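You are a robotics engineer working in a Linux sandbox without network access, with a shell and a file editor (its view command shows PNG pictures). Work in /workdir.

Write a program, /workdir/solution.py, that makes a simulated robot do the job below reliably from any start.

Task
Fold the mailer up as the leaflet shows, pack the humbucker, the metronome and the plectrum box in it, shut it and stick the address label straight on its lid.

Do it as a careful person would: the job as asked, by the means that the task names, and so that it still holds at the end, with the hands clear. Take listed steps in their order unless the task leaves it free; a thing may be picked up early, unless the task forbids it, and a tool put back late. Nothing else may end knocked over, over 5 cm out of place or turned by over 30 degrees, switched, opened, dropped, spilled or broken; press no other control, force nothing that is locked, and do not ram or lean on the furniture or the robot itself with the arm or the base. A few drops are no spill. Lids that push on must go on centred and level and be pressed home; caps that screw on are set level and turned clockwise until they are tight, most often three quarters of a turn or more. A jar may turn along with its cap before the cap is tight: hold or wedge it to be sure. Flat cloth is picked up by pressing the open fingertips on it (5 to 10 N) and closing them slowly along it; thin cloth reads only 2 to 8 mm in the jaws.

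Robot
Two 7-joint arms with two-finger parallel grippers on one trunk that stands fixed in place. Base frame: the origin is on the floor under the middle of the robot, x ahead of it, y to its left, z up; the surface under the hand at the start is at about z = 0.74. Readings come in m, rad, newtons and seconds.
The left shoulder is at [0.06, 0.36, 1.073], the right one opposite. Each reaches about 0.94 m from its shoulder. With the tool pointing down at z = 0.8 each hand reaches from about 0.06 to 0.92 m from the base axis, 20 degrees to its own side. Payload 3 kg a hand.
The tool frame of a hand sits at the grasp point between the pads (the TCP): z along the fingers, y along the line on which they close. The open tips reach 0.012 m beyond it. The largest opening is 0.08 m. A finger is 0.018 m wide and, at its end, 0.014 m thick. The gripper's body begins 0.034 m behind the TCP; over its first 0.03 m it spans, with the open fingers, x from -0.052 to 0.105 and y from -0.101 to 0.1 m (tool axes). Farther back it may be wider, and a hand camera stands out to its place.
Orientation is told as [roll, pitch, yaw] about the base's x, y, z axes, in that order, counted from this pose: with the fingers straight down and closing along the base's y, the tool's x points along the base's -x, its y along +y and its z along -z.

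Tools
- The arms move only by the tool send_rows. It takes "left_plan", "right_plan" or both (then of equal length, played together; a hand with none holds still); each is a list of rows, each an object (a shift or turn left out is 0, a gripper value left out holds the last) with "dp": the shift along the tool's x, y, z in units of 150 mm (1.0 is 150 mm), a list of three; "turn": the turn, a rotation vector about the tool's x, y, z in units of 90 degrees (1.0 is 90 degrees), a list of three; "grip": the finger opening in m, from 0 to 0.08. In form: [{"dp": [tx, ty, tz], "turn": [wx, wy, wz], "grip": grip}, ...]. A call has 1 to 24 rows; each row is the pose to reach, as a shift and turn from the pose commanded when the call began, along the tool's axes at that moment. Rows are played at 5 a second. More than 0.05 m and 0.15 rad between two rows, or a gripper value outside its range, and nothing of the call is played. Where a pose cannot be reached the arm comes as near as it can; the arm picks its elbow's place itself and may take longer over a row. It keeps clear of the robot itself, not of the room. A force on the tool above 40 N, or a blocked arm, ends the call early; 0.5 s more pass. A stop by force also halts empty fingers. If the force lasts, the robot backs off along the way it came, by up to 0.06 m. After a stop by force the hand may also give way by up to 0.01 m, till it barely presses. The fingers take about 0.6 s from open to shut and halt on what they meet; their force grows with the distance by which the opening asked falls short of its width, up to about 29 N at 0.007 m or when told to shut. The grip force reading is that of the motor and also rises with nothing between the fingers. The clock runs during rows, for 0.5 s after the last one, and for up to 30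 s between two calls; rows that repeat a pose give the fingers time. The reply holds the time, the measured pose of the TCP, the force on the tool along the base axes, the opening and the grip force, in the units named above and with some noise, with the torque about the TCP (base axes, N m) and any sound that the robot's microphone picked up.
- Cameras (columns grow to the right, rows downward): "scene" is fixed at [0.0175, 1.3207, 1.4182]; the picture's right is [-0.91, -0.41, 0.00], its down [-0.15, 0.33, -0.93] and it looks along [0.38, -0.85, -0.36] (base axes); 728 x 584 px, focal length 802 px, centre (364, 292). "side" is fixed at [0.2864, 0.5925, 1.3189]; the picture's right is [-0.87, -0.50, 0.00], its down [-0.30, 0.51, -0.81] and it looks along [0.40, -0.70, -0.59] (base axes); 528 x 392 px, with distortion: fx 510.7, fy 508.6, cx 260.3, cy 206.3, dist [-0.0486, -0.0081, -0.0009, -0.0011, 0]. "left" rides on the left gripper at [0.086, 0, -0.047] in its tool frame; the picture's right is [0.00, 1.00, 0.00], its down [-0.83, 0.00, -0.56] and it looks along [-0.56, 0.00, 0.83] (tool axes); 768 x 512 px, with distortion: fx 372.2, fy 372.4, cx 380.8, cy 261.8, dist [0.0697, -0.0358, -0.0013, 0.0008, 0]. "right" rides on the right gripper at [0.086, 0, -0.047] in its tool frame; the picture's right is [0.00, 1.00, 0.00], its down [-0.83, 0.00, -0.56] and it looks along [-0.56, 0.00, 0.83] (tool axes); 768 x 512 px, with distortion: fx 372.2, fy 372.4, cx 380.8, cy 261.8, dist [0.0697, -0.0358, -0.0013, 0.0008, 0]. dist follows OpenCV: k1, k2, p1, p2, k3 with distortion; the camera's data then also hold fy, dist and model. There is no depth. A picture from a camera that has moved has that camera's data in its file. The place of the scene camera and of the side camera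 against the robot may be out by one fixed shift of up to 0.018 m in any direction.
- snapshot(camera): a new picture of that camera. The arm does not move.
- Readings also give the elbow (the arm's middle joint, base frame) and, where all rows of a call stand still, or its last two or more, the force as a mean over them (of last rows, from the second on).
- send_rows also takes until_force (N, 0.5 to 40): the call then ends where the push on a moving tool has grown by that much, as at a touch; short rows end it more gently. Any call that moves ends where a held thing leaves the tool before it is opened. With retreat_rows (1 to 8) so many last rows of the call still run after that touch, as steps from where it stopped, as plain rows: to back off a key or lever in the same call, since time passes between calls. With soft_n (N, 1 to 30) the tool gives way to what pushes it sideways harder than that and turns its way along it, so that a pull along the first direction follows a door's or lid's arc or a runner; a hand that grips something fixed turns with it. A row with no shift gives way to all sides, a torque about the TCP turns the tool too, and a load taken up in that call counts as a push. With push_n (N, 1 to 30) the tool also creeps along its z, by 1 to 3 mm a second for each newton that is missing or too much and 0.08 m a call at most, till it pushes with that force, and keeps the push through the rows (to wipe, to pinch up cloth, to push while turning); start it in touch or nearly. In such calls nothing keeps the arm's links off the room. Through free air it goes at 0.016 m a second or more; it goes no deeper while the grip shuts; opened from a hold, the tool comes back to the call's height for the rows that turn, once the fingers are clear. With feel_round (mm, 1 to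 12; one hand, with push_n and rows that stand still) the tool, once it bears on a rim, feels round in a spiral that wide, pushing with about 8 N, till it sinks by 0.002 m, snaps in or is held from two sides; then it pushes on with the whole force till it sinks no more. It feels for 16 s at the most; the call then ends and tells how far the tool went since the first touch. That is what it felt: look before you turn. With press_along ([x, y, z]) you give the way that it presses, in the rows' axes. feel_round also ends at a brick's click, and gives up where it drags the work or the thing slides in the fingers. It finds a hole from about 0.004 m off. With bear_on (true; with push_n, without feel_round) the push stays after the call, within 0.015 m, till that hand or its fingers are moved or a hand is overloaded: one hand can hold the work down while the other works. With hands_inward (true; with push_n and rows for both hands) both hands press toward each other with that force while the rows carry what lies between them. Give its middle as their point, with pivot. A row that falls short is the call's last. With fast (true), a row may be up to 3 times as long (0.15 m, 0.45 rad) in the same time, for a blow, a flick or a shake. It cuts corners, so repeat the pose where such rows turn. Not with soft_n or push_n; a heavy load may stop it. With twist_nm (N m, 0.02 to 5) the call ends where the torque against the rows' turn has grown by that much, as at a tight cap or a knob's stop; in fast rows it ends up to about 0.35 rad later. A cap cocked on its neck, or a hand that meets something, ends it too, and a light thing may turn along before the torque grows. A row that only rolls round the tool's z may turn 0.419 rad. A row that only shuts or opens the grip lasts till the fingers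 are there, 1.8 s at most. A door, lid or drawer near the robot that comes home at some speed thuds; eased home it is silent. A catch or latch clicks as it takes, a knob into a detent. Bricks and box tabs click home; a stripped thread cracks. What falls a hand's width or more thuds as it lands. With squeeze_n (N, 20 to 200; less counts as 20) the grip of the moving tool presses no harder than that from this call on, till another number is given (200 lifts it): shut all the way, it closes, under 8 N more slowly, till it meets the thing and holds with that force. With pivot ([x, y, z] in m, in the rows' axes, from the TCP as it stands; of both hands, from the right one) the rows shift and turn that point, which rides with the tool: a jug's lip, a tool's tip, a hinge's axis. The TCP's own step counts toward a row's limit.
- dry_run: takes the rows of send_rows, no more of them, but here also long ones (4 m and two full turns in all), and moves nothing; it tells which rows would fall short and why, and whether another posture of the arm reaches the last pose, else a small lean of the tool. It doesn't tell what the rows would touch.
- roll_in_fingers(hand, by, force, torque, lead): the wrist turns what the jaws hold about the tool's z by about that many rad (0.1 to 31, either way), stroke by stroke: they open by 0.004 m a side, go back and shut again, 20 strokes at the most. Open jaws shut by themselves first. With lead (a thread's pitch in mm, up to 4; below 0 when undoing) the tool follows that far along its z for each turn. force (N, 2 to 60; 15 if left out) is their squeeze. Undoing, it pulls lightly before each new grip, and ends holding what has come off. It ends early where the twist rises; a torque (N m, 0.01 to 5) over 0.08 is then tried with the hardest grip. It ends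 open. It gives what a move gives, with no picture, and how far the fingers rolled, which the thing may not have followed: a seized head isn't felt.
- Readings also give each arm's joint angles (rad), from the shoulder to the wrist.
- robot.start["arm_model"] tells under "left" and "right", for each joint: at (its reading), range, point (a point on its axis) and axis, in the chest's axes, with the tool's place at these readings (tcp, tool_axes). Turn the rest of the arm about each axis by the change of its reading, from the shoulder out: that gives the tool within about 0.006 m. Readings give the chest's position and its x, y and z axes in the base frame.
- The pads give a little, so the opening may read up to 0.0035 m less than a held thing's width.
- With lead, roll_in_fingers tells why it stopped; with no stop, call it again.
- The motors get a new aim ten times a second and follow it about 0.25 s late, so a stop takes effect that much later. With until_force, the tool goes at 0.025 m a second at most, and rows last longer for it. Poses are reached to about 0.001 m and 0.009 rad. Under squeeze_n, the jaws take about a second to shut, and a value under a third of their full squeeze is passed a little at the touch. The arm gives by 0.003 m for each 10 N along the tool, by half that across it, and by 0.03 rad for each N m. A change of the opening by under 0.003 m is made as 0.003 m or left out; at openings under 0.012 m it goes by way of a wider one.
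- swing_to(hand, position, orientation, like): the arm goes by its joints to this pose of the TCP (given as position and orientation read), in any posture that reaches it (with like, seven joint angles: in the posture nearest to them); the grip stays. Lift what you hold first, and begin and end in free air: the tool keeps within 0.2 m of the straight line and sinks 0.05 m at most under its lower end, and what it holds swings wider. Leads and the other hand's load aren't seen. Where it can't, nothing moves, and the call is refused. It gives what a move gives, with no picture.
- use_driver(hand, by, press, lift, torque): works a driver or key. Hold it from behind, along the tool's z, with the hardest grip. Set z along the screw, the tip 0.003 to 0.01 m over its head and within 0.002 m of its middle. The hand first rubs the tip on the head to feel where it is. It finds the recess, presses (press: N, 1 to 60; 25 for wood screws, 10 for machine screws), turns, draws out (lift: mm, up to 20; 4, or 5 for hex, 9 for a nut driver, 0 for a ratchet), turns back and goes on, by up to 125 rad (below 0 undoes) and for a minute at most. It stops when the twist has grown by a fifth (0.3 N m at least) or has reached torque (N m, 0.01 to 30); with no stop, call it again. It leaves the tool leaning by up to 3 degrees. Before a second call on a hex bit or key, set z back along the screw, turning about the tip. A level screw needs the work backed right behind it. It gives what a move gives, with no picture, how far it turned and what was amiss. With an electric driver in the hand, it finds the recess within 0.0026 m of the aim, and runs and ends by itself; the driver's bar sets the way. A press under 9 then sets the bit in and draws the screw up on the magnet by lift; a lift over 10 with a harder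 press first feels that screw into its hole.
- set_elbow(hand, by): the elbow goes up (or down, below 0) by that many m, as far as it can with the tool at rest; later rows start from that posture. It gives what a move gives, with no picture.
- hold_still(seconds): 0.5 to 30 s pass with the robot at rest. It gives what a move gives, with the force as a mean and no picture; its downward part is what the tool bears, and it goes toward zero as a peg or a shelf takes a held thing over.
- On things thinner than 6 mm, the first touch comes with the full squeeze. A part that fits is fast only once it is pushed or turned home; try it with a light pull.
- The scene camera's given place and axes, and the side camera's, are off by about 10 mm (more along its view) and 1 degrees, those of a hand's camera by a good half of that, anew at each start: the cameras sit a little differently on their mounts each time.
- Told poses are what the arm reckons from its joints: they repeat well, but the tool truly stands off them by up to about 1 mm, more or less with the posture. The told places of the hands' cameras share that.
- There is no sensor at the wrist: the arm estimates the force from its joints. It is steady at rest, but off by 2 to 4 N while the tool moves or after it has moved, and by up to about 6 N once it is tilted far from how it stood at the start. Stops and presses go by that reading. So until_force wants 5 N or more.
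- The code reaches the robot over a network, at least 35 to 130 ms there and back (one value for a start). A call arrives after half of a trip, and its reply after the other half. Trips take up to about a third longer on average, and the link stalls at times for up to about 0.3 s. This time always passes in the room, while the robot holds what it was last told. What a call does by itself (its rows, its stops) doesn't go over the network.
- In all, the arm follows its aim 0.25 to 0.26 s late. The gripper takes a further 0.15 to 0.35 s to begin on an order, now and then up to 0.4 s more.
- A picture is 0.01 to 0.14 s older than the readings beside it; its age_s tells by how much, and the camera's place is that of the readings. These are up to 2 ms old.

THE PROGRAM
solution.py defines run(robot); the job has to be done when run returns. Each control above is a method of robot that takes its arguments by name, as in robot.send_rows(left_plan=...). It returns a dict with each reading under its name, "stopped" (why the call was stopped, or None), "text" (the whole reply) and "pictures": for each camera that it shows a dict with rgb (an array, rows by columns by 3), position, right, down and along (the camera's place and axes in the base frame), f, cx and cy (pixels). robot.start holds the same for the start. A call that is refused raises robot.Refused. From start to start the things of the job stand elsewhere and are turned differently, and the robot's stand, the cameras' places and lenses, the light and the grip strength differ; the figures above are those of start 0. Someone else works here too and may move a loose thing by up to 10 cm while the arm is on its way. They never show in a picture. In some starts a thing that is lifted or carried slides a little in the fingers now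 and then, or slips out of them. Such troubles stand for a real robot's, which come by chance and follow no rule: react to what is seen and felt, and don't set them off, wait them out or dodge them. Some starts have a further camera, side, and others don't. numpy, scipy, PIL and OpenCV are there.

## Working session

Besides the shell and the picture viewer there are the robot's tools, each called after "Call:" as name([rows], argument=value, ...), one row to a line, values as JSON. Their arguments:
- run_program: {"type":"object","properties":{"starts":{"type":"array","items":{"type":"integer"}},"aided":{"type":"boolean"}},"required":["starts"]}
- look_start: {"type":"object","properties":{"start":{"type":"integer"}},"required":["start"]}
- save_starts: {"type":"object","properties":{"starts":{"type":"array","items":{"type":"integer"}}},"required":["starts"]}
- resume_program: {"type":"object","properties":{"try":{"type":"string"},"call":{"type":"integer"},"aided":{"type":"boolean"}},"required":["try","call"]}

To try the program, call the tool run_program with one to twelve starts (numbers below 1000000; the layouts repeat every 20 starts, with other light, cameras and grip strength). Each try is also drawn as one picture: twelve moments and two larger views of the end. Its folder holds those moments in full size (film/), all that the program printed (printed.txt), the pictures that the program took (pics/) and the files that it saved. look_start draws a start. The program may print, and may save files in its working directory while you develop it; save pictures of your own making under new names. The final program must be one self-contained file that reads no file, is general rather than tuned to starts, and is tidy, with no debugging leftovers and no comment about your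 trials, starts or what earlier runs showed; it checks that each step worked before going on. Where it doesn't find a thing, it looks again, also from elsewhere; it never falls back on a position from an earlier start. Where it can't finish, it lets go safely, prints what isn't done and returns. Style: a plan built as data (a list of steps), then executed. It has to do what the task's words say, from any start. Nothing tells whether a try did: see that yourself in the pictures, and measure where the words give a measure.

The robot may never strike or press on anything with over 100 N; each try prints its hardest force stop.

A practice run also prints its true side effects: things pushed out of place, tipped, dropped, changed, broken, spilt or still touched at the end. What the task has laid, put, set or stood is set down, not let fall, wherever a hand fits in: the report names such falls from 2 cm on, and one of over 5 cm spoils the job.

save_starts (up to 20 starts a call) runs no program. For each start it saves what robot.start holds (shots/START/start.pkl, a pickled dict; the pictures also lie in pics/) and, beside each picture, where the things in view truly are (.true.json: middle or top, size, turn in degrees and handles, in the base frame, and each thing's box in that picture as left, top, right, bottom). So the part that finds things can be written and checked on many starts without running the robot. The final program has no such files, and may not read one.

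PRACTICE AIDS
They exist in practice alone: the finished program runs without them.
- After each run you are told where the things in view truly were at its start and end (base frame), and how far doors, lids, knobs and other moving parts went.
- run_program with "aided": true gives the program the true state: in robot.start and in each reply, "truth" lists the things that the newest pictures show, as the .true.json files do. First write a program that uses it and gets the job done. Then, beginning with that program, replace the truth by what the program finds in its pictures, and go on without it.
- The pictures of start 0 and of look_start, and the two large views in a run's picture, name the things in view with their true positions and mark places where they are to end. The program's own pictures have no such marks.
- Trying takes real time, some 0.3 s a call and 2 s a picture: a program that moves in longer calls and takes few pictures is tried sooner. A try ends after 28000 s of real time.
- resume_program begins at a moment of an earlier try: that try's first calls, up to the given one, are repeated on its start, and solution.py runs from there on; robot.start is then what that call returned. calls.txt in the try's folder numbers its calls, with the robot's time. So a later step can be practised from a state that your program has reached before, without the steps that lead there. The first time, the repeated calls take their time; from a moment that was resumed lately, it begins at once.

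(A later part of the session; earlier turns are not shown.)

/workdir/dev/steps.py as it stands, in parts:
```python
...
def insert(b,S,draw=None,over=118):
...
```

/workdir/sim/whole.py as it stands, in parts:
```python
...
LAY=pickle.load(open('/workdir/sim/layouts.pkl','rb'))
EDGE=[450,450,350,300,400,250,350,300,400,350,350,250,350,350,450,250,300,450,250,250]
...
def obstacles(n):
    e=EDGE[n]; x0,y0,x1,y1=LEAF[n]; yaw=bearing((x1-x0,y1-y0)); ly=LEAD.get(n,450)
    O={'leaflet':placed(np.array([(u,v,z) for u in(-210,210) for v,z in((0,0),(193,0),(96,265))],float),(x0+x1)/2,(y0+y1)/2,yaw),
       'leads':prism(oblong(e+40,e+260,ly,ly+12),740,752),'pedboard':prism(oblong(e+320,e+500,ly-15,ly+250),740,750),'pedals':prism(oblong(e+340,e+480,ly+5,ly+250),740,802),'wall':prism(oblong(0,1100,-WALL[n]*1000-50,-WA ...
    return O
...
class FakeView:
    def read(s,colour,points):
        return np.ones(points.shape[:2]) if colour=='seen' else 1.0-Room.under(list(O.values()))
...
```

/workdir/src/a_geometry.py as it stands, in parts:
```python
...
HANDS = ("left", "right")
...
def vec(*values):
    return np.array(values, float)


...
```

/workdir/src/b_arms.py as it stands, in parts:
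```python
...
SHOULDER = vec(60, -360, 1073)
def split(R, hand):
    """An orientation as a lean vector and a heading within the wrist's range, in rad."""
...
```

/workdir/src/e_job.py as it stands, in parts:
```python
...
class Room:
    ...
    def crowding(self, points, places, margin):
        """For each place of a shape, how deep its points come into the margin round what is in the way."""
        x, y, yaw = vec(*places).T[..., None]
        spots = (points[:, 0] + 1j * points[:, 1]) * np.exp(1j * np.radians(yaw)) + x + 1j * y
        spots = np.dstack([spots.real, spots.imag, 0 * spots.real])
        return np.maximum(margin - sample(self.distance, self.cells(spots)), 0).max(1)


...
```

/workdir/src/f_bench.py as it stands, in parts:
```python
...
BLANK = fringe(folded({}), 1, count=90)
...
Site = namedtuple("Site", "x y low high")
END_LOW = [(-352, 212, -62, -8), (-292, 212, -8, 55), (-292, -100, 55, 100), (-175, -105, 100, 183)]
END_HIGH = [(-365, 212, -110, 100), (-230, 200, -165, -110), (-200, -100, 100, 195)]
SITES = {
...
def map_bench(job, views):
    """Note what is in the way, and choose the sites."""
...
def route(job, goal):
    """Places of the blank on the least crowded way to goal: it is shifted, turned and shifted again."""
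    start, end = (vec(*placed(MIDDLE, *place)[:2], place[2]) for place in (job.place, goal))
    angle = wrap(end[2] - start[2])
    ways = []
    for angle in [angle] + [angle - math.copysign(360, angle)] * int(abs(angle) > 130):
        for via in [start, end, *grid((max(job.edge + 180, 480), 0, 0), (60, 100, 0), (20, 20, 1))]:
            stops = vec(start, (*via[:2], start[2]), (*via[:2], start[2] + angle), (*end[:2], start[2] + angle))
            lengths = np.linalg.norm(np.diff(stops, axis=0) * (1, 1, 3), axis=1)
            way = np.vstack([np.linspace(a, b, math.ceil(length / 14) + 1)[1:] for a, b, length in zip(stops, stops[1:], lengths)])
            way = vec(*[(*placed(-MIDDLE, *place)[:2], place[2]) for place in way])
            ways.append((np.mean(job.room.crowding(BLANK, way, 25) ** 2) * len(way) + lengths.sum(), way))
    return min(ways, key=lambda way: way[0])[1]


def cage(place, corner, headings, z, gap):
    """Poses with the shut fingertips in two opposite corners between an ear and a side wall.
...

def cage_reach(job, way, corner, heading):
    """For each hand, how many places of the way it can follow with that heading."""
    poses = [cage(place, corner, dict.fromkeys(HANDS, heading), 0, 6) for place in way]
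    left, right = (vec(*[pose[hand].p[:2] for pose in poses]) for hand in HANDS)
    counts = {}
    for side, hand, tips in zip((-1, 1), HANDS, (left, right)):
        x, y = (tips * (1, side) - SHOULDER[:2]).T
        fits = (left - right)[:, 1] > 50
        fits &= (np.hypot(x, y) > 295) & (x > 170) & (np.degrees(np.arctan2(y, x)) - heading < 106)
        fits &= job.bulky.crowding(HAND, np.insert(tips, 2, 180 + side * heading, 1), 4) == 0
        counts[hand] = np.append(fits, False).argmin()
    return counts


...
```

```bash
cd /workdir; cat src/d_eyes.py; cat sim/whole.py sim/plan20.py
```

```text
# ---------------------------------------------------------------- seeing

MOUNT_SLACK = (8, 8, 12, 1, 1, 1)     # how far a camera's place and turn may be off


def warmth(rgb):
    """The picture's red against blue, red against green, and brightness."""
    red, green, blue = cv2.split(cv2.GaussianBlur(rgb.astype(np.float32), (0, 0), 0.8) + 8)
    return np.log(red / blue), np.log(red / green), (red + green + blue) / 3


class Camera:
    """What is known of a hand's camera: the table's colour in it, and how its mount is off."""

    def __init__(self, picture):
        hue, flush, level = warmth(picture["rgb"])
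        table = (level > 45) & (hue < np.quantile(hue[level > 45], 0.25))
        self.hue, self.flush = np.median(hue[table]), np.median(flush[table])
        self.error = np.zeros(len(MOUNT_SLACK))


class View:
    """A picture, with its pixels sorted by colour."""

    def __init__(self, camera, picture, opening):
        self.camera, self.picture = camera, picture
        self.place = vec(*picture["position"]) * 1000
        self.axes = np.array([picture[axis] for axis in ("right", "down", "along")], float).T
        self.rgb = cv2.GaussianBlur(picture["rgb"].astype(np.float32), (0, 0), 0.8)
        hue, flush, level = warmth(picture["rgb"])
        hue, flush = hue - camera.hue, flush - camera.flush
        level = level / np.median(level[(hue < 0.2) & (level > 45)].tolist() or 100)
        table, red = (hue < 0.2) & (level > 0.36) & (level < 1.55), flush > 0.75
        card = (hue > 0.7) & ~red
        grey = ~(table | card | red)
        green = np.uint8(grey & (level > 0.7) & (flush - 0.55 * hue < -0.05))
        green = cv2.dilate(cv2.erode(green, np.ones((3, 3), np.uint8)), np.ones((17, 17), np.uint8)) > 0
        white = grey & (level > 1.3)
        colours = {"table": table, "card": card, "not card": ~card, "ground": table | card, "thing": grey | red,
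                   "red": red, "green": green, "silver": grey & (level > 0.8) & ~green,
                   "dark": grey & (level < 0.9), "white": white, "not white": ~white}
        clear = self.without_fingers(opening)
        self.colours = {name: (mask & clear).astype(np.float32) for name, mask in colours.items()}
        self.colours["seen"] = clear.astype(np.float32)

    def without_fingers(self, opening):
        mask = np.ones(self.rgb.shape[:2], np.uint8)
        lens = vec(86, 0, -47)
        axes = np.array([(0, 1, 0), (-0.83, 0, -0.56), (-0.56, 0, 0.83)])
        for side in (-1, 1):
            finger = [(x, side * (opening / 2 + y), z) for x in (-11, 12)
                      for y, z in ((-2, 13), (15, 13), (-2, -8), (8, -25), (27, -25))]
            pixels = self.project(self.place + (finger - lens) @ axes.T @ self.axes.T)
            cv2.fillConvexPoly(mask, cv2.convexHull(pixels.astype(np.int32)), 0)
        return mask > 0

    def project(self, points):
        error, picture = self.camera.error, self.picture
        q = (points - self.place - self.axes @ error[:3]) @ (self.axes @ turn(error[3:]))
        depth = np.maximum(q[..., 2], 1)
        x, y = q[..., 0] / depth, q[..., 1] / depth
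        k1, k2, p1, p2, k3 = picture.get("dist", (0,) * 5)
        r2 = np.minimum(x * x + y * y, 1.8)
        gain = 1 + r2 * (k1 + r2 * (k2 + r2 * k3))
        x, y = (x * gain + 2 * p1 * x * y + p2 * (r2 + 2 * x * x) * (r2 < 1.8),
                y * gain + 2 * p2 * x * y + p1 * (r2 + 2 * y * y) * (r2 < 1.8))
        pixels = np.stack([picture["f"] * x + picture["cx"], picture.get("fy", picture["f"]) * y + picture["cy"]], -1)
        return np.clip(pixels, -9000, 9000)

    def read(self, colour, points):
        """How much of that colour each of the points shows."""
        return sample(self.colours[colour], self.project(points))

    def cover(self, solids):
        """How much more card than background the solids cover."""
        mask = np.zeros(self.rgb.shape[:2], np.uint8)
        for solid in solids:
            cv2.fillConvexPoly(mask, cv2.convexHull(np.int32(self.project(solid))), 1)
        card, table, seen = (cv2.mean(self.colours[name], mask)[0] for name in ("card", "table", "seen"))
        return cv2.countNonZero(mask) * (1.5 * card - 0.5 * table - 0.5 * seen)

    def outline(self, solids):
        """Points on the solids' silhouette, each as two corners, a share between them and a normal."""
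        corners = self.project(np.vstack(solids)).astype(np.float32)
        ahead = (np.vstack(solids) - self.place) @ self.axes[:, 2] > 40
        covered, rows, first = np.zeros(self.rgb.shape[:2], np.uint8), [], 0
        for solid in solids:
            own = np.arange(first, first + len(solid))
            first += len(solid)
            if not ahead[own].all():
                continue
            hull = own[cv2.convexHull(corners[own], returnPoints=False)[:, 0]]
            cv2.fillConvexPoly(covered, np.int32(corners[hull] * 16), 1, shift=4)
            for a, b in zip(hull, np.roll(hull, -1)):
                dx, dy = corners[b] - corners[a]
                length = math.hypot(dx, dy)
                count = min(int(length / 5), 60)
                rows += [(a, b, (i + 0.5) / count, dy / length, -dx / length) for i in range(count)]
        rows = np.array(rows).reshape(-1, 5)
        pixels = self.project(along(np.vstack(solids), rows))
        free = sample(covered, pixels[:, None] + rows[:, None, 3:] * [[2], [4]]).max(1, initial=0) == 0
        return rows[free & (sample(self.colours["seen"], pixels) > 0.5)]

    def edges(self, solids, inside, outside, reach):
        """The silhouette's points that have an edge between the two colours near, and those edges."""
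        rows = self.outline(solids)
        start = self.project(along(np.vstack(solids), rows))
        offsets = np.arange(-reach - 3, reach + 4)
        line = start[:, None] + rows[:, None, 3:] * offsets[:, None]
        gate = sample(self.colours[inside], line)[:, :-6] * sample(self.colours[outside], line)[:, 6:] > 0.5
        shade = sample(self.rgb, line)
        slope = np.abs(shade[:, 2:] - shade[:, :-2]).sum(-1)
        best = (gate * slope[:, 2:-2] * (1 - 0.5 * np.abs(offsets[3:-3]) / reach)).argmax(1)
        near = best[:, None] + np.arange(1, 4)
        weights = np.take_along_axis(slope, near, 1) ** 2 + 1e-6
        shift = (offsets[1:-1][near] * weights).sum(1) / weights.sum(1)
        found = gate.any(1)
        return rows[found], (start + rows[:, 3:] * shift[:, None])[found]


def sample(image, pixels):
    if not pixels.size:
        return np.zeros(pixels.shape[:-1] + image.shape[2:])
    grid = pixels.reshape(len(pixels), -1, 2).astype(np.float32)
    return cv2.remap(image, grid, None, cv2.INTER_LINEAR).reshape(pixels.shape[:-1] + image.shape[2:])


def along(corners, rows):
    a, b = corners[rows[:, 0].astype(int)], corners[rows[:, 1].astype(int)]
    return a + (b - a) * rows[:, 2:3]


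def scores(views, probes, places):
    """For each place (x, y, yaw) of a thing, how well the probes show their colours.

    A probe is a colour and the points, in the thing's own frame, that should have it.
    """
    score = np.ones(len(places))
    for yaw in np.unique(places[:, 2]):
        chosen = places[:, 2] == yaw
        for colour, points in probes:
            points = placed(points, 0, 0, yaw) + places[chosen, None] * (1, 1, 0)
            pixels = [view.project(points) for view in views]
            hits, seen = (sum(sample(view.colours[name], p) for view, p in zip(views, pixels))
                          for name in (colour, "seen"))
            score[chosen] *= ((hits + 0.003) / (seen + 0.01)).mean(1)
    return score


def grid(centre, reach, step):
    axes = [c + s * np.arange(-int(r / s), int(r / s) + 1) for c, r, s in zip(centre, reach, step)]
    return np.stack(np.meshgrid(*axes), -1).reshape(-1, 3).astype(float)


def locate(views, probes, centre, reach, step):
    """The best place within reach of centre, and its score: search coarsely, then round the best few."""
    places, step = grid(centre, reach, step), vec(*step)
    for count in (20, 3):
        best = places[np.argsort(-scores(views, probes, places))[:count]]
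        step = step / 2.5
        places = np.vstack([grid(place, step * 1.5, step) for place in best])
    score = scores(views, probes, places)
    return places[score.argmax()], score.max()


def fit(views, shape, guess, slack, inside, outside="table", reaches=(9, 6, 4, 3, 3)):
    """Adjust the values that shape turns into solids until their silhouette lies on the pictures' edges.

    Gives the values and the share of the silhouette that lies on an edge.
    """
    values = guess = vec(*guess)
    for reach in reaches:
        solids = shape(values)
        matches = [view.edges(solids, inside, outside, reach) for view in views]

        def gaps(values):
            corners = np.vstack(shape(values))
            return np.concatenate([((view.project(along(corners, rows)) - edges) * rows[:, 3:]).sum(1)
                                   for view, (rows, edges) in zip(views, matches)])

        def misfit(values):
            gap = gaps(values)
            return np.append(0.3 * gap / (1 + (3 * gap / reach) ** 2) ** 0.375, (values - guess) / slack)

        values = least_squares(misfit, values, x_scale=slack, max_nfev=12).x
    solids = shape(values)
    return values, np.sum(np.abs(gaps(values)) < 2) / max(sum(len(view.outline(solids)) for view in views), 1)


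def find_mailer(views, centre, reach, angles):
    solids = folded(angles)
    faces = np.vstack([solid.mean(0) + 0.7 * (solid[::3] - solid.mean(0)) for solid in solids])
    probes = [("card", fringe(solids, -10) if not angles else faces), ("not card", fringe(solids, 10))]
    return locate(views, probes, centre, reach, (18, 18, 9))[0]


def fit_mailer(views, place, angles, changed):
    """The mailer's place and crease angles, and how well they fit. Those changed may be anywhere."""
    angles = dict(angles)
    for name in changed:
        tried = np.arange(0, 121, 4.0)
        cover = [sum(view.cover(mailer_at(place, {**angles, name: a})) for view in views) for a in tried]
        angles[name] = tried[np.argmax(cover - 2 * np.abs(tried - angles.get(name, 0)))]
    names = list(angles)
    values, share = fit(views, lambda values: mailer_at(values[:3], dict(zip(names, values[3:]))),
                        (*place, *angles.values()), (8, 8, 3) + (5,) * len(names), "card", "not card",
                        (16, 10, 6, 4, 3))
    return values[:3], dict(zip(names, values[3:])), share


def calibrate(views, cameras, place):
    """Find how the cameras are off from their pictures of the flat blank. Gives its place and the fit."""
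    def shape(values):
        for camera, error in zip(cameras, values[3:].reshape(2, -1)):
            camera.error = error
        return mailer_at(values[:3], {})

    values, share = fit(views, shape, (*place, *np.zeros(12)), (20, 20, 10) + MOUNT_SLACK * 2, "card", "table",
                        (24, 16, 10, 6, 4, 3))
    return values[:3], share


def find_item(views, name, centre, reach):
    """The item's place if it shows within reach of centre, else None."""
    item = ITEMS[name]
    solid = block(*item.shown)
    probes = [("thing", fringe([solid], -4, 16, 16)), ("ground", fringe([solid], 14, 10, 16)),
              (item.colour, block(*item.mark, 17, 17)[:4])]
    place, score = locate(views, probes, (*centre, 0), (*reach, 89), (10, 10, 20))
    place, share = max((fit(views, lambda place: [placed(solid, *place)], place + (0, 0, yaw), (15, 15, 25),
                            "thing", "ground") for yaw in (0, 90)), key=lambda result: result[1])
    return place if score > 0.5 and share > 0.55 else None


def find_label(views, centre, reach, z, behind=()):
    """The place of the label lying at height z if it shows within reach of centre, else None."""
    solid = block(*LABEL, z - 0.2, z)
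    probes = [("white", fringe([solid], -4, z, 16)), ("not white", fringe([solid], 10, z, 16)), *behind]
    place, score = locate(views, probes, centre, reach, (10, 10, 15))
    if score < 0.45:
        return None
    return fit(views, lambda place: [placed(solid, *place)], place, (15, 15, 25), "white", "not white")[0]


def find_edge(views):
    """How far ahead the table begins. Only cameras above the table see its edge without its side."""
    x, y = np.meshgrid(np.arange(150, 560, 0.5), np.arange(-420, 420, 10.0))
    points = np.stack([x, y, np.full_like(x, TABLE_Z)], -1)
    starts = []
    for view in views:
        table, other = view.read("table", points) > 0.5, view.read("seen", points) - view.read("ground", points) > 0.5
        for on, off in zip(table, other):
            i = np.argmax(np.convolve(on, np.ones(30))[29:] == 30)
            if i > 20 and off[i - 20:i - 4].all() and x[0, i] < view.place[0] - 20:
                starts.append(x[0, i])
    if len(starts) < 10:
        raise Trouble("the table's edge is not in sight")
    starts = vec(*starts)
    near = np.abs(starts[:, None] - starts) < 4
    return np.median(starts[near[near.sum(1).argmax()]])


"""whole job in the local replica with fake vision: whole.py layout [first step] [last step]"""
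import sys,time,pickle,glob; sys.path.insert(0,'/workdir/sim'); import lsim,kin,mujoco
exec(''.join(open(f).read() for f in sorted(glob.glob('/workdir/src/[a-j]_*.py'))))
np.set_printoptions(precision=1,suppress=True,linewidth=200)
LAY=pickle.load(open('/workdir/sim/layouts.pkl','rb'))
EDGE=[450,450,350,300,400,250,350,300,400,350,350,250,350,350,450,250,300,450,250,250]
WALL=[.535,.525,.62,.545,.58,.64,.555,.585,.585,.52,.54,.545,.58,.54,.53,.535,.585,.595,.515,.555]
LEAF=[(910,150,910,-250),(870,150,850,-250),(850,100,830,-280),(740,240,720,-190),(870,110,870,-310),(710,120,730,-310),(810,270,750,-150),(690,160,730,-260),(870,120,790,-290),(820,130,800,-290),(820,110,820,-300),(710,60,700,-330),(780,160,760,-260),(800,180,800,-230),(850,280,950,-130),(720,120,640,-310),(750,160,780,-270),(850,50,940,-350),(720,260,720,-150),(680,270,700,-150)]
LEAD={2:345,5:345,16:345,4:400,7:400,8:400,11:400,12:350}
def obstacles(n):
    e=EDGE[n]; x0,y0,x1,y1=LEAF[n]; yaw=bearing((x1-x0,y1-y0)); ly=LEAD.get(n,450)
    O={'leaflet':placed(np.array([(u,v,z) for u in(-210,210) for v,z in((0,0),(193,0),(96,265))],float),(x0+x1)/2,(y0+y1)/2,yaw),
       'leads':prism(oblong(e+40,e+260,ly,ly+12),740,752),'pedboard':prism(oblong(e+320,e+500,ly-15,ly+250),740,750),'pedals':prism(oblong(e+340,e+480,ly+5,ly+250),740,802),'wall':prism(oblong(0,1100,-WALL[n]*1000-50,-WALL[n]*1000),740,1600)}
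    return O
import traceback
ODD={}
def watch(odd,arm):
    who=[f.name for f in traceback.extract_stack() if f.filename=='<string>' and f.name not in('both','go','call','grip','wait','carry_out','views_from')]; who=who[-1] if who[-1:]!=['swing'] and who else '/'.join(who[-2:])
    for k,v in odd.items(): k=who+' '+'+'.join(k); ODD[k]=max(ODD.get(k,0),float(v))
    for k,v in arm.items():
        if k!='apart' or v<.185: ODD[who+' '+k]=min(ODD.get(who+' '+k,9),v)
def world(n):
    global r,L,N,O
    N=n; L=LAY[n]; O=obstacles(n); lsim.EXTRA=''; A=''
    m=lambda k:(L[k][0]/1000,L[k][1]/1000,L[k][2])
    build0=getattr(lsim,'build0',lsim.build); lsim.build0=build0
    def build(*a):
        x=build0(*a)
        return x.replace('</asset>',''.join(lsim.mesh(k,v) for k,v in O.items())+'</asset>').replace('</worldbody>',''.join(f'<geom name="{k}" type="mesh" mesh="{k}"/>' for k in O)+'</worldbody>')
    lsim.build=build
    r=lsim.Robot(m('mailer'),EDGE[n]/1000,{k:m(k) for k in ITEMS},m('feeder'),watch=watch); return r
rng=np.random.default_rng(0)
def true(name):
    t=next(t for t in r.truth() if t['name']==name); return vec(t['centre'][0]*1000,t['centre'][1]*1000,t['yaw'])
def true_angles(): return {t['name'][7:]:t['now'] for t in r.truth() if 'now' in t}
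class FakeView:
    def read(s,colour,points):
        return np.ones(points.shape[:2]) if colour=='seen' else 1.0-Room.under(list(O.values()))
def fake_view(job,hand): job.cameras[hand]=None; return FakeView()
Job.view=fake_view
noise=lambda s:rng.normal(0,1,3)*(s,s,s/3)
find_mailer=lambda *a:true('mailer')
calibrate=lambda *a:(true('mailer')+noise(.6),.9)
fit_mailer=lambda v,p,angles,changed:(true('mailer')+noise(.6),{k:true_angles()[k] for k in[*angles,*changed]},.9)
def find_item(v,name,centre,reach):
    p=true(name)+noise(1); return p if (np.abs(p[:2]-centre)<=vec(*reach)+8).all() else None
find_feeder=lambda *a:vec(*L['address label'])
find_label=lambda v,centre,*a:vec(*centre)
label_in_hand=lambda job,spot:vec(spot.x,spot.y,spot.yaw)
find_edge=lambda v:EDGE[N]
def state():
    a=true_angles(); return f"t={r.d.time:.0f} {true('mailer')} "+' '.join(f"{''.join(w[0] for w in k.split())}{v:.0f}" for k,v in a.items() if v>3)+' | '+' '.join(str(true(k)) for k in ITEMS)
SWEPT={}; NOW=[None]
def record():
    glide=lsim.Robot.glide
    def g(s,*a,**k):
        out=glide(s,*a,**k); p=true('mailer'); F=Frame(*p[:2],-90)
        for i,n in enumerate(s.gn):
            if ':' in n:
                v=s.hull(i)[0]*1000
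                if v[:,2].min()<830: 
                    w=np.vstack([v]+[v*t+np.roll(v,k,0)*(1-t) for k in(1,2,4) for t in(.25,.5,.75)]); SWEPT.setdefault(NOW[0],[]).append(F.local(w[w[:,2]<830]))
        return out
    lsim.Robot.glide=g
def play(job,first,last):
    for i,step in list(enumerate(PLAN))[first:last+1]:
        NOW[0]=step.aim; print('==',i,step.aim,flush=True); ok=carry_out(job,step); print('   ',ok,state(),flush=True); odd=[f'{k} {v}' for k,v in ODD.items() if not(0<v<1 and '+' in k) and 'wall top+' not in k]; odd and print('    !!','; '.join(odd)); ODD.clear()
        if not ok: return False
    return True
if __name__=='__main__':
    world(int(sys.argv[1])); job=Job(r); record(); play(job,0,int(sys.argv[2]) if len(sys.argv)>2 else 99); print(job.sites); pickle.dump({k:np.vstack(v) for k,v in SWEPT.items()},open(f'/tmp/swept{N}.pkl','wb'))
"""planning only, for all layouts"""
exec(open('/workdir/sim/whole.py').read().split("if __name__")[0])
ims=[]
for n in (map(int,sys.argv[1:]) if sys.argv[1:] else range(20)):
    t0=time.time(); L=LAY[n]; O=obstacles(n); job=Job.__new__(Job); job.place=vec(*L['mailer']); job.items={k:vec(*L[k]) for k in ITEMS}; job.label=vec(*L['address label']); job.edge=EDGE[n]; job.sites={}; job.latched=set()
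    map_bench(job,[FakeView()]); im=np.full(job.room.blocked.shape+(3,),255,np.uint8); im[job.room.blocked]=(160,160,160); im[job.bulky.blocked]=(90,90,90); im[Room.SPOTS[...,0]<job.edge]=(235,215,215)
    im=cv2.resize(im,None,fx=2,fy=2,interpolation=0)
    def draw(s,c): cv2.polylines(im,[cv2.convexHull(np.int32(Room.cells(s)*2+1))],True,c,1)
    for s in SITES:
        for p in patches(SITES[s].low): draw(placed(p,*job.sites[s]),(200,230,200))
    way=route(job,job.sites['front'])
    for p in way[::6]: cv2.polylines(im,[np.int32(Room.cells(placed(BLANK,*p))*2+1)],True,(170,220,255),1)
    cv2.polylines(im,[np.int32(Room.cells(placed(BLANK,*job.place))*2+1)],True,(0,110,200),1)
    msg=''
    for name in sorted(ITEMS,key=lambda k:-job.items[k][0]):
        draw(item_at(name,job.items[name]),(200,0,200)); g=grasp(job.bulky,job.items[name]); c=job.bulky.crowding(HAND,[g+(0,0,180)],0)[0]
        if c>0: msg+=f' pick {name[:3]} {c:.0f}'
        if in_the_way(job,name)>6:
            job.items[name]=parking(job,name); cv2.fillConvexPoly(im,cv2.convexHull(np.int32(Room.cells(item_at(name,job.items[name]))*2+1)),(0,0,220)); msg+=f' {name[:3]}>{in_the_way(job,name):.0f}'
    c0=job.room.crowding(BLANK,[job.place],0)[0]; c1=job.room.crowding(BLANK,way,0).max(); legs=0
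    for legs in range(1,8):
        corner,headings,way=next_leg(job)
        if len(way)<2: legs=-legs; break
        job.place=way[-1]; msg+=f' {corner}{list(headings.values())}{job.place.round()}'
        if blank_is_laid_out(job): break
    print(n,' '.join(f'{k[0]}{v[0]:.0f},{v[1]:.0f}({job.bulky.crowding(fringe(patches(SITES[k].high),1,count=140),[v],0)[0]:.0f})' for k,v in job.sites.items()),f'| route {c0:.0f} {c1:.0f} legs {legs} |',msg,f'{time.time()-t0:.0f}s')
    im=im[40:410,60:640][::-1,::-1].copy(); cv2.putText(im,str(n),(5,25),0,.9,(0,0,255),2); ims.append(cv2.resize(im,None,fx=.66,fy=.66,interpolation=cv2.INTER_AREA))
ims+=[ims[0]*0]*(-len(ims)%4); cv2.imwrite('/workdir/v/a.png',np.vstack([np.hstack(ims[i:i+4]) for i in range(0,len(ims),4)]))
```

```bash
cd /workdir; (timeout 500 python3 sim/whole.py 1 > /tmp/w1.txt 2>&1 &) ; cat > /tmp/t15.py <<'E'
exec(open('/workdir/sim/whole.py').read().split("if __name__")[0])
n=15
L=LAY[n]; O=obstacles(n); job=Job.__new__(Job); job.place=vec(*L['mailer']); job.items={k:vec(*L[k]) for k in ITEMS}; job.label=vec(*L['address label']); job.edge=EDGE[n]; job.sites={}; job.latched=set()
map_bench(job,[FakeView()]); print(L, job.sites)
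for corner in ((1, -1), (1, 1), (-1, 1), (-1, -1)):
    for heading in (0,90,-90,45,-45):
        p=cage(job.place,corner,dict.fromkeys(HANDS,heading),0,6)
        s=''
        for side,h in zip((-1,1),HANDS):
            t=p[h].p[:2]; x,y=t*(1,side)-SHOULDER[:2]
            s+=f' {h} {t} r{np.hypot(x,y):.0f} x{x:.0f} az{np.degrees(np.arctan2(y,x))-heading:.0f} c{job.bulky.crowding(HAND,[(*t,180+side*heading)],4)[0]:.0f}'
        print(corner,heading,s)
E
python3 /tmp/t15.py; python3 sim/plan20.py 15
```

```text
{'mailer': array([452., -63., 152.]), 'humbucker': array([451., 240.,  61.]), 'metronome': array([569., 291., -45.]), 'plectrum box': array([353., 323.,  44.]), 'address label': array([ 421., -349., -103.]), 'leaflet': array([ 776., -106., -101.]), 'mailer left inner wall': array([ 614., -150.,    0.]), 'mailer left wall top': array([ 588., -136.,    0.]), 'mailer left back ear': array([ 519., -186.,    0.]), 'mailer left outer wall': array([ 562., -122.,    0.]), 'power plug': array([487., 493.,  90.]), 'label feeder': array([ 473., -360., -103.]), 'mailer left lid wing': array([ 473., -250.,    0.]), 'mailer left front ear': array([591., -51.,   0.]), 'feeder': array([ 472.6, -360.9, -103. ])} {'front': array([325.,  40., -90.]), 'left': array([510.,  10., -90.]), 'right': array([480., 120., -90.]), 'packing': array([510.,  60., -90.])}
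(1, -1) 0  left [ 560.3 -206. ] r755 x500 az49 c10 right [343.7  80. ] r524 x284 az57 c0
(1, -1) 90  left [ 563.1 -205.1] r757 x503 az-42 c17 right [340.9  79.1] r521 x281 az-33 c0
(1, -1) -90  left [ 563.1 -205.1] r757 x503 az138 c17 right [340.9  79.1] r521 x281 az147 c0
(1, -1) 45  left [ 558.9 -204.6] r753 x499 az4 c5 right [340.6  77.2] r520 x281 az12 c0
(1, -1) -45  left [ 563.4 -203.2] r755 x503 az93 c12 right [345.1  78.6] r523 x285 az102 c0
(1, 1) 0  left [631.1 -72.8] r717 x571 az37 c8 right [272.9 -53.2] r373 x213 az55 c0
(1, 1) 90  left [631.9 -75.6] r719 x572 az-53 c59 right [272.1 -50.4] r375 x212 az-34 c0
(1, 1) -90  left [631.9 -75.6] r719 x572 az127 c58 right [272.1 -50.4] r375 x212 az146 c0
(1, 1) 45  left [629.2 -72.5] r715 x569 az-8 c33 right [273.4 -49. ] r377 x213 az11 c0
(1, 1) -45  left [630.6 -77. ] r719 x571 az82 c53 right [274.8 -53.5] r374 x215 az100 c0
(-1, 1) 0  left [343.7  80. ] r399 x284 az45 c0 right [ 560.3 -206. ] r523 x500 az17 c10
(-1, 1) 90  left [340.9  79.1] r397 x281 az-45 c0 right [ 563.1 -205.1] r526 x503 az-73 c17
(-1, 1) -90  left [340.9  79.1] r397 x281 az135 c0 right [ 563.1 -205.1] r526 x503 az107 c17
(-1, 1) 45  left [345.1  78.6] r401 x285 az-0 c0 right [ 563.4 -203.2] r527 x503 az-28 c12
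(-1, 1) -45  left [340.6  77.2] r398 x281 az90 c0 right [ 558.9 -204.6] r523 x499 az62 c5
(-1, -1) 0  left [272.9 -53.2] r465 x213 az63 c0 right [631.1 -72.8] r639 x571 az27 c8
(-1, -1) 90  left [272.1 -50.4] r462 x212 az-27 c0 right [631.9 -75.6] r639 x572 az-64 c58
(-1, -1) -90  left [272.1 -50.4] r462 x212 az153 c0 right [631.9 -75.6] r639 x572 az116 c59
(-1, -1) 45  left [274.8 -53.5] r466 x215 az18 c0 right [630.6 -77. ] r637 x571 az-19 c53
(-1, -1) -45  left [273.4 -49. ] r461 x213 az107 c0 right [629.2 -72.5] r638 x569 az72 c33
15 f325,40(0) l510,10(0) r480,120(0) p510,60(0) | route 0 0 legs -1 |  met>0 hum>0 1s
```

View /workdir/v/a.png

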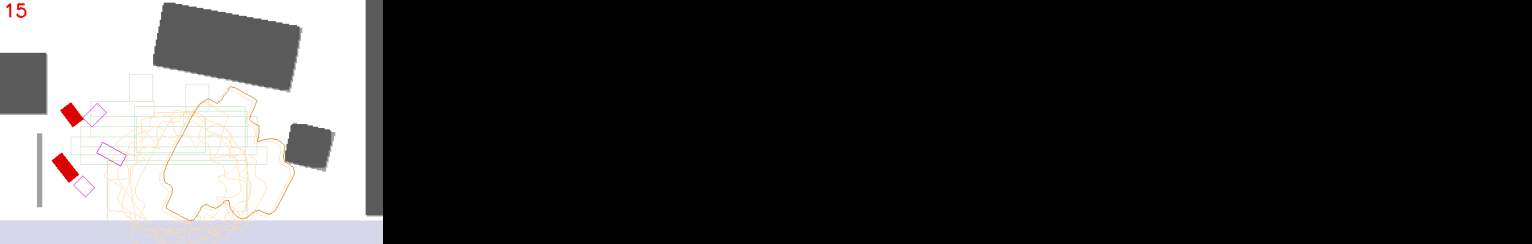

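```bash
cd /workdir; python3 - <<'E'
p='src/f_bench.py'; s=open(p).read()
s=s.replace("def cage_reach(job, way, corner, heading):","def cage_reach(job, way, corner, heading, margin):")
s=s.replace("np.insert(tips, 2, 180 + side * heading, 1), 4) == 0","np.insert(tips, 2, 180 + side * heading, 1), margin) == 0")
s=s.replace('''    for corner in ((1, -1), (1, 1), (-1, 1), (-1, -1)):
        reach = {heading: cage_reach(job, way, corner, heading) for heading in (0, 90, -90, 45, -45)}
        count = min(max(counts[hand] for counts in reach.values()) for hand in HANDS)
        headings = {hand: next(heading for heading in reach if reach[heading][hand] >= count) for hand in HANDS}
        legs.append((corner, headings, way[:count]))
    return max''','''    for margin in (4, -2, -8):
        for corner in ((1, -1), (1, 1), (-1, 1), (-1, -1)):
            reach = {heading: cage_reach(job, way, corner, heading, margin) for heading in (0, 90, -90, 45, -45)}
            count = min(max(counts[hand] for counts in reach.values()) for hand in HANDS)
            headings = {hand: next(heading for heading in reach if reach[heading][hand] >= count) for hand in HANDS}
            legs.append((corner, headings, way[:count]))
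        if any(len(leg[2]) > 2 for leg in legs):
            break
    return max''')
open(p,'w').write(s)
E
python3 sim/plan20.py 15; sleep 150; cat /tmp/w1.txt
```

```text
15 f325,40(0) l510,10(0) r480,120(0) p510,60(0) | route 0 0 legs -2 |  met>0 hum>0 (-1, 1)[45, -45][398.  35. 152.] 1s
== 0 find the things
    True t=9 [521. -18. -91.]  | [586. 333. 125.] [635. 217.  26.] [737. 342. 141.]
== 1 make room
    True t=51 [521. -18. -91.]  | [589.7 360.2 149.9] [670.1 240.8 -97.5] [729.8 338.5  82.5]
== 2 lay out the blank
    True t=64 [525.1  38.  -90.6]  | [589.7 360.2 149.9] [670.1 240.8 -97.5] [729.8 338.5  82.5]
== 3 raise the back wall
    True t=87 [523.3  38.  -90.5] bw26 | [589.7 360.2 149.9] [670.1 240.8 -97.5] [729.8 338.5  82.5]
== 4 fold the front wall
    True t=113 [523.8  38.  -90.3] fw81 bw26 | [589.7 360.2 149.9] [670.1 240.8 -97.5] [729.8 338.5  82.5]
    !! fold_front_wall apart 0.174
== 5 fold the back wall
    True t=136 [521.2  38.  -91. ] fw81 bw81 l10 | [589.7 360.2 149.9] [670.1 240.8 -97.5] [729.8 338.5  82.5]
== 6 fold and lock the left end
    True t=209 [522.   11.1 -89.6] fw85 bw85 l10 lfe89 lbe89 low90 lwt90 liw90 | [589.7 360.2 149.9] [673.1 221.1 -88.1] [729.8 338.5  82.5]
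    !! fold_back_ear left:cam+metronome 4.7; square_up left:box+lid 3.5
== 7 fold and lock the right end
Trouble while trying to fold and lock the right end: right force passed its limit [  3.1 -41.7  16.6]
Trouble while trying to fold and lock the right end: left force passed its limit [-5.7 39.6 13.7]
Trouble while trying to fold and lock the right end: right force passed its limit [  5.  -41.9   1.3]
    False t=330 [526.5 134.6 -90.1] fw85 bw85 l10 lfe89 lbe89 low90 lwt90 liw90 rfe89 rbe89 row90 rwt90 riw90 | [589.7 360.2 149.9] [673.1 221.1 -88.1] [729.8 338.5  82.5]
    !! slide left:body+lid 1.0; fold_back_ear left:body+lid 1.3; back_off left:body+lid 1.1; back_off/swing elbow y -0.422; look elbow y -0.42
{'front': array([525.,  40., -90.]), 'left': array([520.,  10., -90.]), 'right': array([520., 120., -90.]), 'packing': array([520.,  60., -90.])}
```

```bash
cd /workdir; cat dev/sw.py; cat > /tmp/t15.py <<'E'
exec(open('/workdir/sim/whole.py').read().split("if __name__")[0])
n=15
L=LAY[n]; O=obstacles(n); job=Job.__new__(Job); job.place=vec(*L['mailer']); job.items={k:vec(*L[k]) for k in ITEMS}; job.label=vec(*L['address label']); job.edge=EDGE[n]; job.sites={}; job.latched=set()
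map_bench(job,[FakeView()]); print(route(job,job.sites['front']).round()); job.place=vec(398,35,152);print(route(job,job.sites['front']).round())
for corner in ((1, -1), (1, 1), (-1, 1), (-1, -1)):
    for heading in (0,90,-90):
        p=cage(job.place,corner,dict.fromkeys(HANDS,heading),0,6)
        s=''
        for side,h in zip((-1,1),HANDS):
            t=p[h].p[:2]; x,y=t*(1,side)-SHOULDER[:2]
            s+=f' {h} {t} r{np.hypot(x,y):.0f} x{x:.0f} az{np.degrees(np.arctan2(y,x))-heading:.0f} c{job.bulky.crowding(HAND,[(*t,180+side*heading)],4)[0]:.0f}'
        print(corner,heading,s)
E
python3 /tmp/t15.py | tr '\n' ' ' | sed 's/  */ /g; s/(/\n(/g'; python3 dev/sw.py 1
```

```text
import pickle,cv2,numpy as np,sys
S=pickle.load(open(f'/tmp/swept{sys.argv[1]}.pkl','rb')); ims=[]
for k,P in S.items():
    if k[:4] in('make','pack'): continue
    im=np.full((330,420,3),255,np.uint8)
    for g in range(-400,401,100): cv2.line(im,(210+g//2,0),(210+g//2,330),(225,225,225)); cv2.line(im,(0,200-g//2),(420,200-g//2),(225,225,225))
    for zmax,c in((82,(230,200,150)),(45,(0,200,0)),(25,(0,0,255))):
        for u,v,z in P[P[:,2]<zmax][::1]: cv2.circle(im,(int(210+u/2),int(200-v/2)),1,c,-1)
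    cv2.rectangle(im,(160,174),(260,226),(0,0,0)); cv2.putText(im,k,(3,14),0,.5,(0,0,0)); ims.append(im)
    for zmax in(25,82): q=P[P[:,2]<zmax]; len(q) and print(k,zmax,q[:,:2].min(0).round(),q[:,:2].max(0).round())
ims+=[ims[0]*0]*(-len(ims)%3); cv2.imwrite('/workdir/v/a.png',np.vstack([np.hstack(ims[i:i+3]) for i in range(0,len(ims),3)]))
[[445. -51. 152.] [439. -38. 152.] [432. -26. 152.] [425. -14. 152.] [418. -2. 152.] [412. 11. 152.] [405. 23. 152.] [398. 35. 152.] [391. 47. 152.] [385. 60. 152.] [378. 72. 152.] [375. 73. 157.] [373. 74. 161.] [370. 75. 166.] [367. 75. 170.] [364. 76. 175.] [361. 76. 179.] [359. 76. 184.] [356. 76. 188.] [353. 75. 193.] [350. 74. 197.] [348. 73. 202.] [345. 72. 206.] [342. 71. 211.] [340. 69. 216.] [338. 68. 220.] [336. 66. 225.] [334. 64. 229.] [332. 61. 234.] [330. 59. 238.] [329. 56. 243.] [328. 54. 247.] [327. 51. 252.] [326. 48. 256.] [325. 46. 261.] [325. 43. 265.] [325. 40. 270.]] [[395. 36. 157.] [393. 37. 161.] [390. 38. 166.] [387. 39. 170.] [384. 39. 175.] [382. 39. 179.] [379. 39. 184.] [376. 39. 188.] [373. 38. 193.] [370. 38. 197.] [368. 37. 202.] [365. 35. 206.] [363. 34. 211.] [360. 33. 216.] [358. 31. 220.] [356. 29. 225.] [354. 27. 229.] [352. 25. 234.] [350. 22. 238.] [349. 20. 243.] [348. 17. 247.] [347. 14. 252.] [346. 12. 256.] [346. 9. 261.] [345. 6. 265.] [345. 3. 270.] [338. 15. 270.] [332. 28. 270.] [325. 40. 270.]] 
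(1, -1) 0 left [ 506.3 -108. ] r647 x446 az46 c0 right [289.7 178. ] r585 x230 az67 c0 
(1, -1) 90 left [ 509.1 -107.1] r648 x449 az-44 c0 right [286.9 177.1] r583 x227 az-23 c0 
(1, -1) -90 left [ 509.1 -107.1] r648 x449 az136 c0 right [286.9 177.1] r583 x227 az157 c0 
(1, 1) 0 left [577.1 25.2] r616 x517 az33 c0 right [218.9 44.8] r435 x159 az69 c0 
(1, 1) 90 left [577.9 22.4] r618 x518 az-57 c0 right [218.1 47.6] r437 x158 az-21 c0 
(1, 1) -90 left [577.9 22.4] r618 x518 az123 c0 right [218.1 47.6] r437 x158 az159 c0 
(-1, 1) 0 left [289.7 178. ] r293 x230 az38 c0 right [ 506.3 -108. ] r513 x446 az29 c0 
(-1, 1) 90 left [286.9 177.1] r291 x227 az-51 c0 right [ 509.1 -107.1] r515 x449 az-61 c0 
(-1, 1) -90 left [286.9 177.1] r291 x227 az129 c0 right [ 509.1 -107.1] r515 x449 az119 c0 
(-1, -1) 0 left [218.9 44.8] r353 x159 az63 c0 right [577.1 25.2] r645 x517 az37 c0 
(-1, -1) 90 left [218.1 47.6] r350 x158 az-27 c0 right [577.9 22.4] r644 x518 az-54 c0 
(-1, -1) -90 left [218.1 47.6] r350 x158 az153 c0 right [577.9 22.4] r644 x518 az126 c0 lay out the blank 25 [-180.  -81.] [180.  79.]
lay out the blank 82 [-264. -184.] [262. 122.]
raise the back wall 25 [-111. -113.] [195. 268.]
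raise the back wall 82 [-153. -217.] [233. 272.]
fold the front wall 25 [-111. -192.] [178.   3.]
fold the front wall 82 [-153. -227.] [194.  73.]
fold the back wall 25 [-185.  -53.] [209. 271.]
fold the back wall 82 [-297. -100.] [231. 280.]
fold and lock the left end 25 [-350.  -60.] [-63. 181.]
fold and lock the left end 82 [-365. -169.] [201. 228.]
fold and lock the right end 25 [ 55. -72.] [350. 179.]
fold and lock the right end 82 [-202. -164.] [365. 226.]
```

View /workdir/v/a.png

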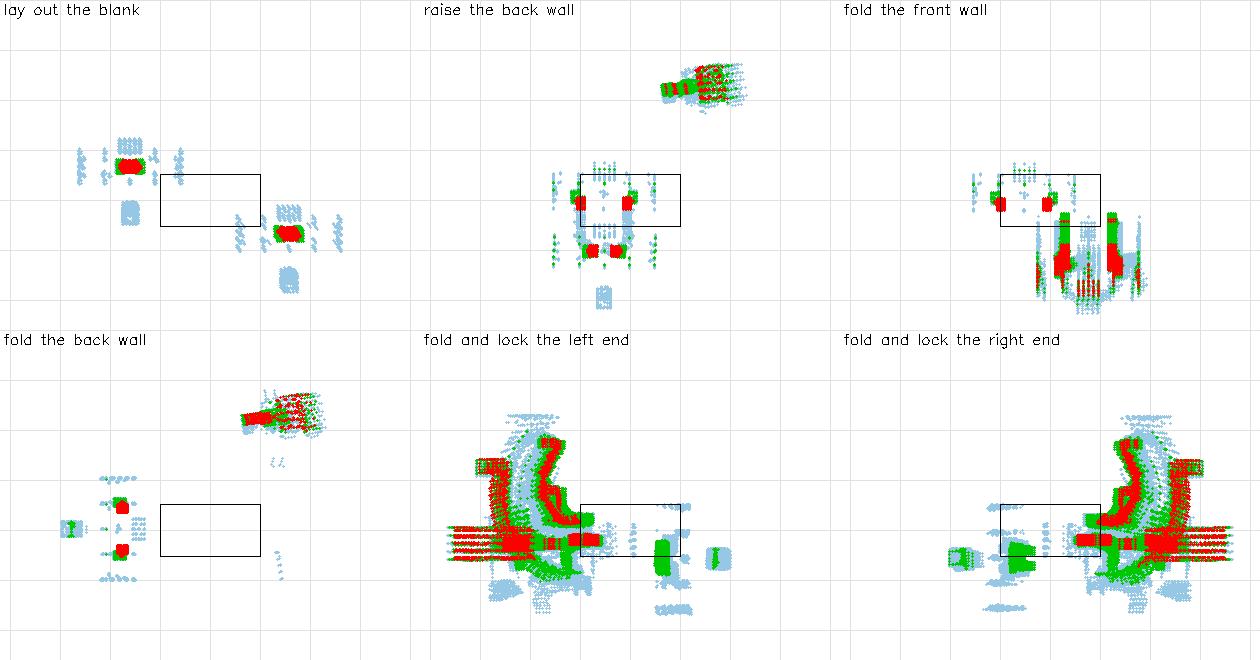

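```bash
cd /workdir; python3 - <<'E'
p='src/f_bench.py'; s=open(p).read()
s=s.replace("END_LOW = [(-352, 212, -62, -8), (-292, 212, -8, 55), (-292, -100, 55, 100), (-175, -105, 100, 183)]","END_LOW = [(-352, 212, -62, 10), (-292, 212, 10, 55), (-300, -100, 55, 110), (-312, -115, 110, 146), (-186, -125, 146, 183)]")
s=s.replace("END_HIGH = [(-365, 212, -110, 100), (-230, 200, -165, -110), (-200, -100, 100, 195)]","END_HIGH = [(-365, 212, -110, 60), (-230, 200, -165, -110), (-312, -100, 60, 148), (-240, -125, 148, 225)]")
s=s.replace('''            ways.append((np.mean(job.room.crowding(BLANK, way, 25) ** 2) * len(way) + lengths.sum(), way))''','''            cramped = max(430 - via[0], 0) * abs(angle) / 4
            ways.append((np.sum(job.room.crowding(BLANK, way, 25) ** 2) + lengths.sum() + cramped, way))''')
open(p,'w').write(s)
E
python3 sim/plan20.py | sed 's/  */ /g' | cut -c1-230
```

```text
0 f525,40(0) l520,10(0) r520,120(0) p520,60(0) | route 0 0 legs 3 | ple>0 hum>0 met>0 (1, -1)[0, -90][581. -40. -31.] (1, -1)[0, -90][570. -30. -54.] (1, -1)[0, 90][525. 40. -90.] 1s
1 f525,40(0) l520,10(0) r520,120(0) p520,60(0) | route 0 0 legs 1 | pick ple 2 ple>0 met>0 hum>0 (1, -1)[0, 0][525. 40. -90.] 1s
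2 f425,40(0) l510,10(0) r510,120(0) p510,60(0) | route 0 0 legs 2 | ple>0 met>0 hum>0 (-1, 1)[0, -45][492. -21. 196.] (1, 1)[0, 0][425. 40. 270.] 2s
3 f375,40(0) l500,10(0) r490,120(0) p510,60(0) | route 0 0 legs 1 | met>0 ple>0 hum>0 (1, -1)[0, 0][375. 40. -90.] 1s
4 f475,40(0) l510,10(0) r510,120(0) p510,60(0) | route 0 0 legs 3 | met>0 ple>0 hum>0 (-1, -1)[0, -45][564. -77. -16.] (1, -1)[0, -90][540. -54. -71.] (1, -1)[0, -45][475. 40. -90.] 1s
5 f325,40(0) l505,10(0) r480,120(0) p510,60(0) | route 0 0 legs 2 | met>0 ple>0 hum>0 (1, 1)[0, 0][358. -0. -90.] (1, -1)[0, 0][325. 40. -90.] 1s
6 f425,40(0) l510,10(0) r510,120(0) p510,60(0) | route 0 0 legs 2 | met>0 (-1, -1)[0, 0][451. 5. -16.] (1, -1)[0, 0][425. 40. -90.] 1s
7 f375,40(0) l495,50(0) r475,120(0) p510,60(0) | route 5 0 legs 2 | pick ple 22 ple>0 hum>0 met>0 (1, 1)[0, 0][379. 27. -90.] (1, -1)[0, 0][375. 40. -90.] 1s
8 f475,40(0) l510,10(0) r510,120(0) p510,60(0) | route 0 0 legs 1 | met>0 hum>0 ple>0 (1, -1)[0, 0][475. 40. -90.] 1s
9 f425,40(0) l510,10(0) r510,120(0) p510,60(0) | route 0 0 legs 2 | hum>0 met>0 (-1, -1)[0, 0][476. -68. -16.] (1, -1)[0, -45][425. 40. -90.] 1s
10 f425,40(0) l510,10(0) r510,120(0) p510,60(0) | route 0 0 legs 1 | ple>0 met>0 hum>0 (1, -1)[0, 0][425. 40. -90.] 1s
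11 f325,40(0) l510,10(0) r475,120(0) p510,60(0) | route 0 0 legs 1 | hum>0 met>0 ple>0 (1, -1)[0, 0][325. 40. -90.] 1s
12 f425,40(0) l510,10(0) r510,120(0) p510,60(0) | route 0 0 legs 1 | ple>0 hum>0 met>0 (1, -1)[0, 0][425. 40. -90.] 1s
13 f425,40(0) l510,10(0) r510,120(0) p510,60(0) | route 0 0 legs 1 | ple>0 met>0 hum>0 (1, -1)[0, 0][425. 40. -90.] 1s
14 f525,40(0) l520,10(0) r520,120(0) p520,60(0) | route 0 0 legs 1 | ple>0 met>0 (1, -1)[0, 0][525. 40. -90.] 0s
15 f325,40(0) l510,10(0) r455,190(0) p510,60(0) | route 0 0 legs 3 | met>0 hum>0 (-1, 1)[0, -45][432. 35. 193.] (1, 1)[0, 0][370. 17. 270.] (1, -1)[0, 0][325. 40. 270.] 1s
16 f375,40(0) l510,15(0) r510,125(0) p510,60(0) | route 0 0 legs 4 | pick ple 8 ple>0 pick met 7 met>0 hum>0 (-1, -1)[0, 0][520. 110. 146.] (-1, 1)[0, 0][490. 114. 197.] (1, 1)[-45, 45][413. 57. 270.] (1, -1)[0, 0][375. 40. 270.] 
17 f525,40(0) l520,10(0) r520,120(0) p520,60(0) | route 0 0 legs 2 | met>0 hum>0 ple>0 (-1, 1)[0, 0][553. 75. 193.] (1, 1)[0, 0][525. 40. 270.] 2s
18 f325,40(0) l485,10(0) r485,120(0) p510,60(0) | route 0 0 legs 2 | met>0 hum>0 (1, 1)[0, 0][387. 48. -90.] (1, -1)[0, 0][325. 40. -90.] 1s
19 f325,40(0) l455,-10(0) r460,120(0) p510,60(0) | route 0 0 legs 1 | ple>0 met>0 hum>0 (1, -1)[0, 0][325. 40. -90.] 1s
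```

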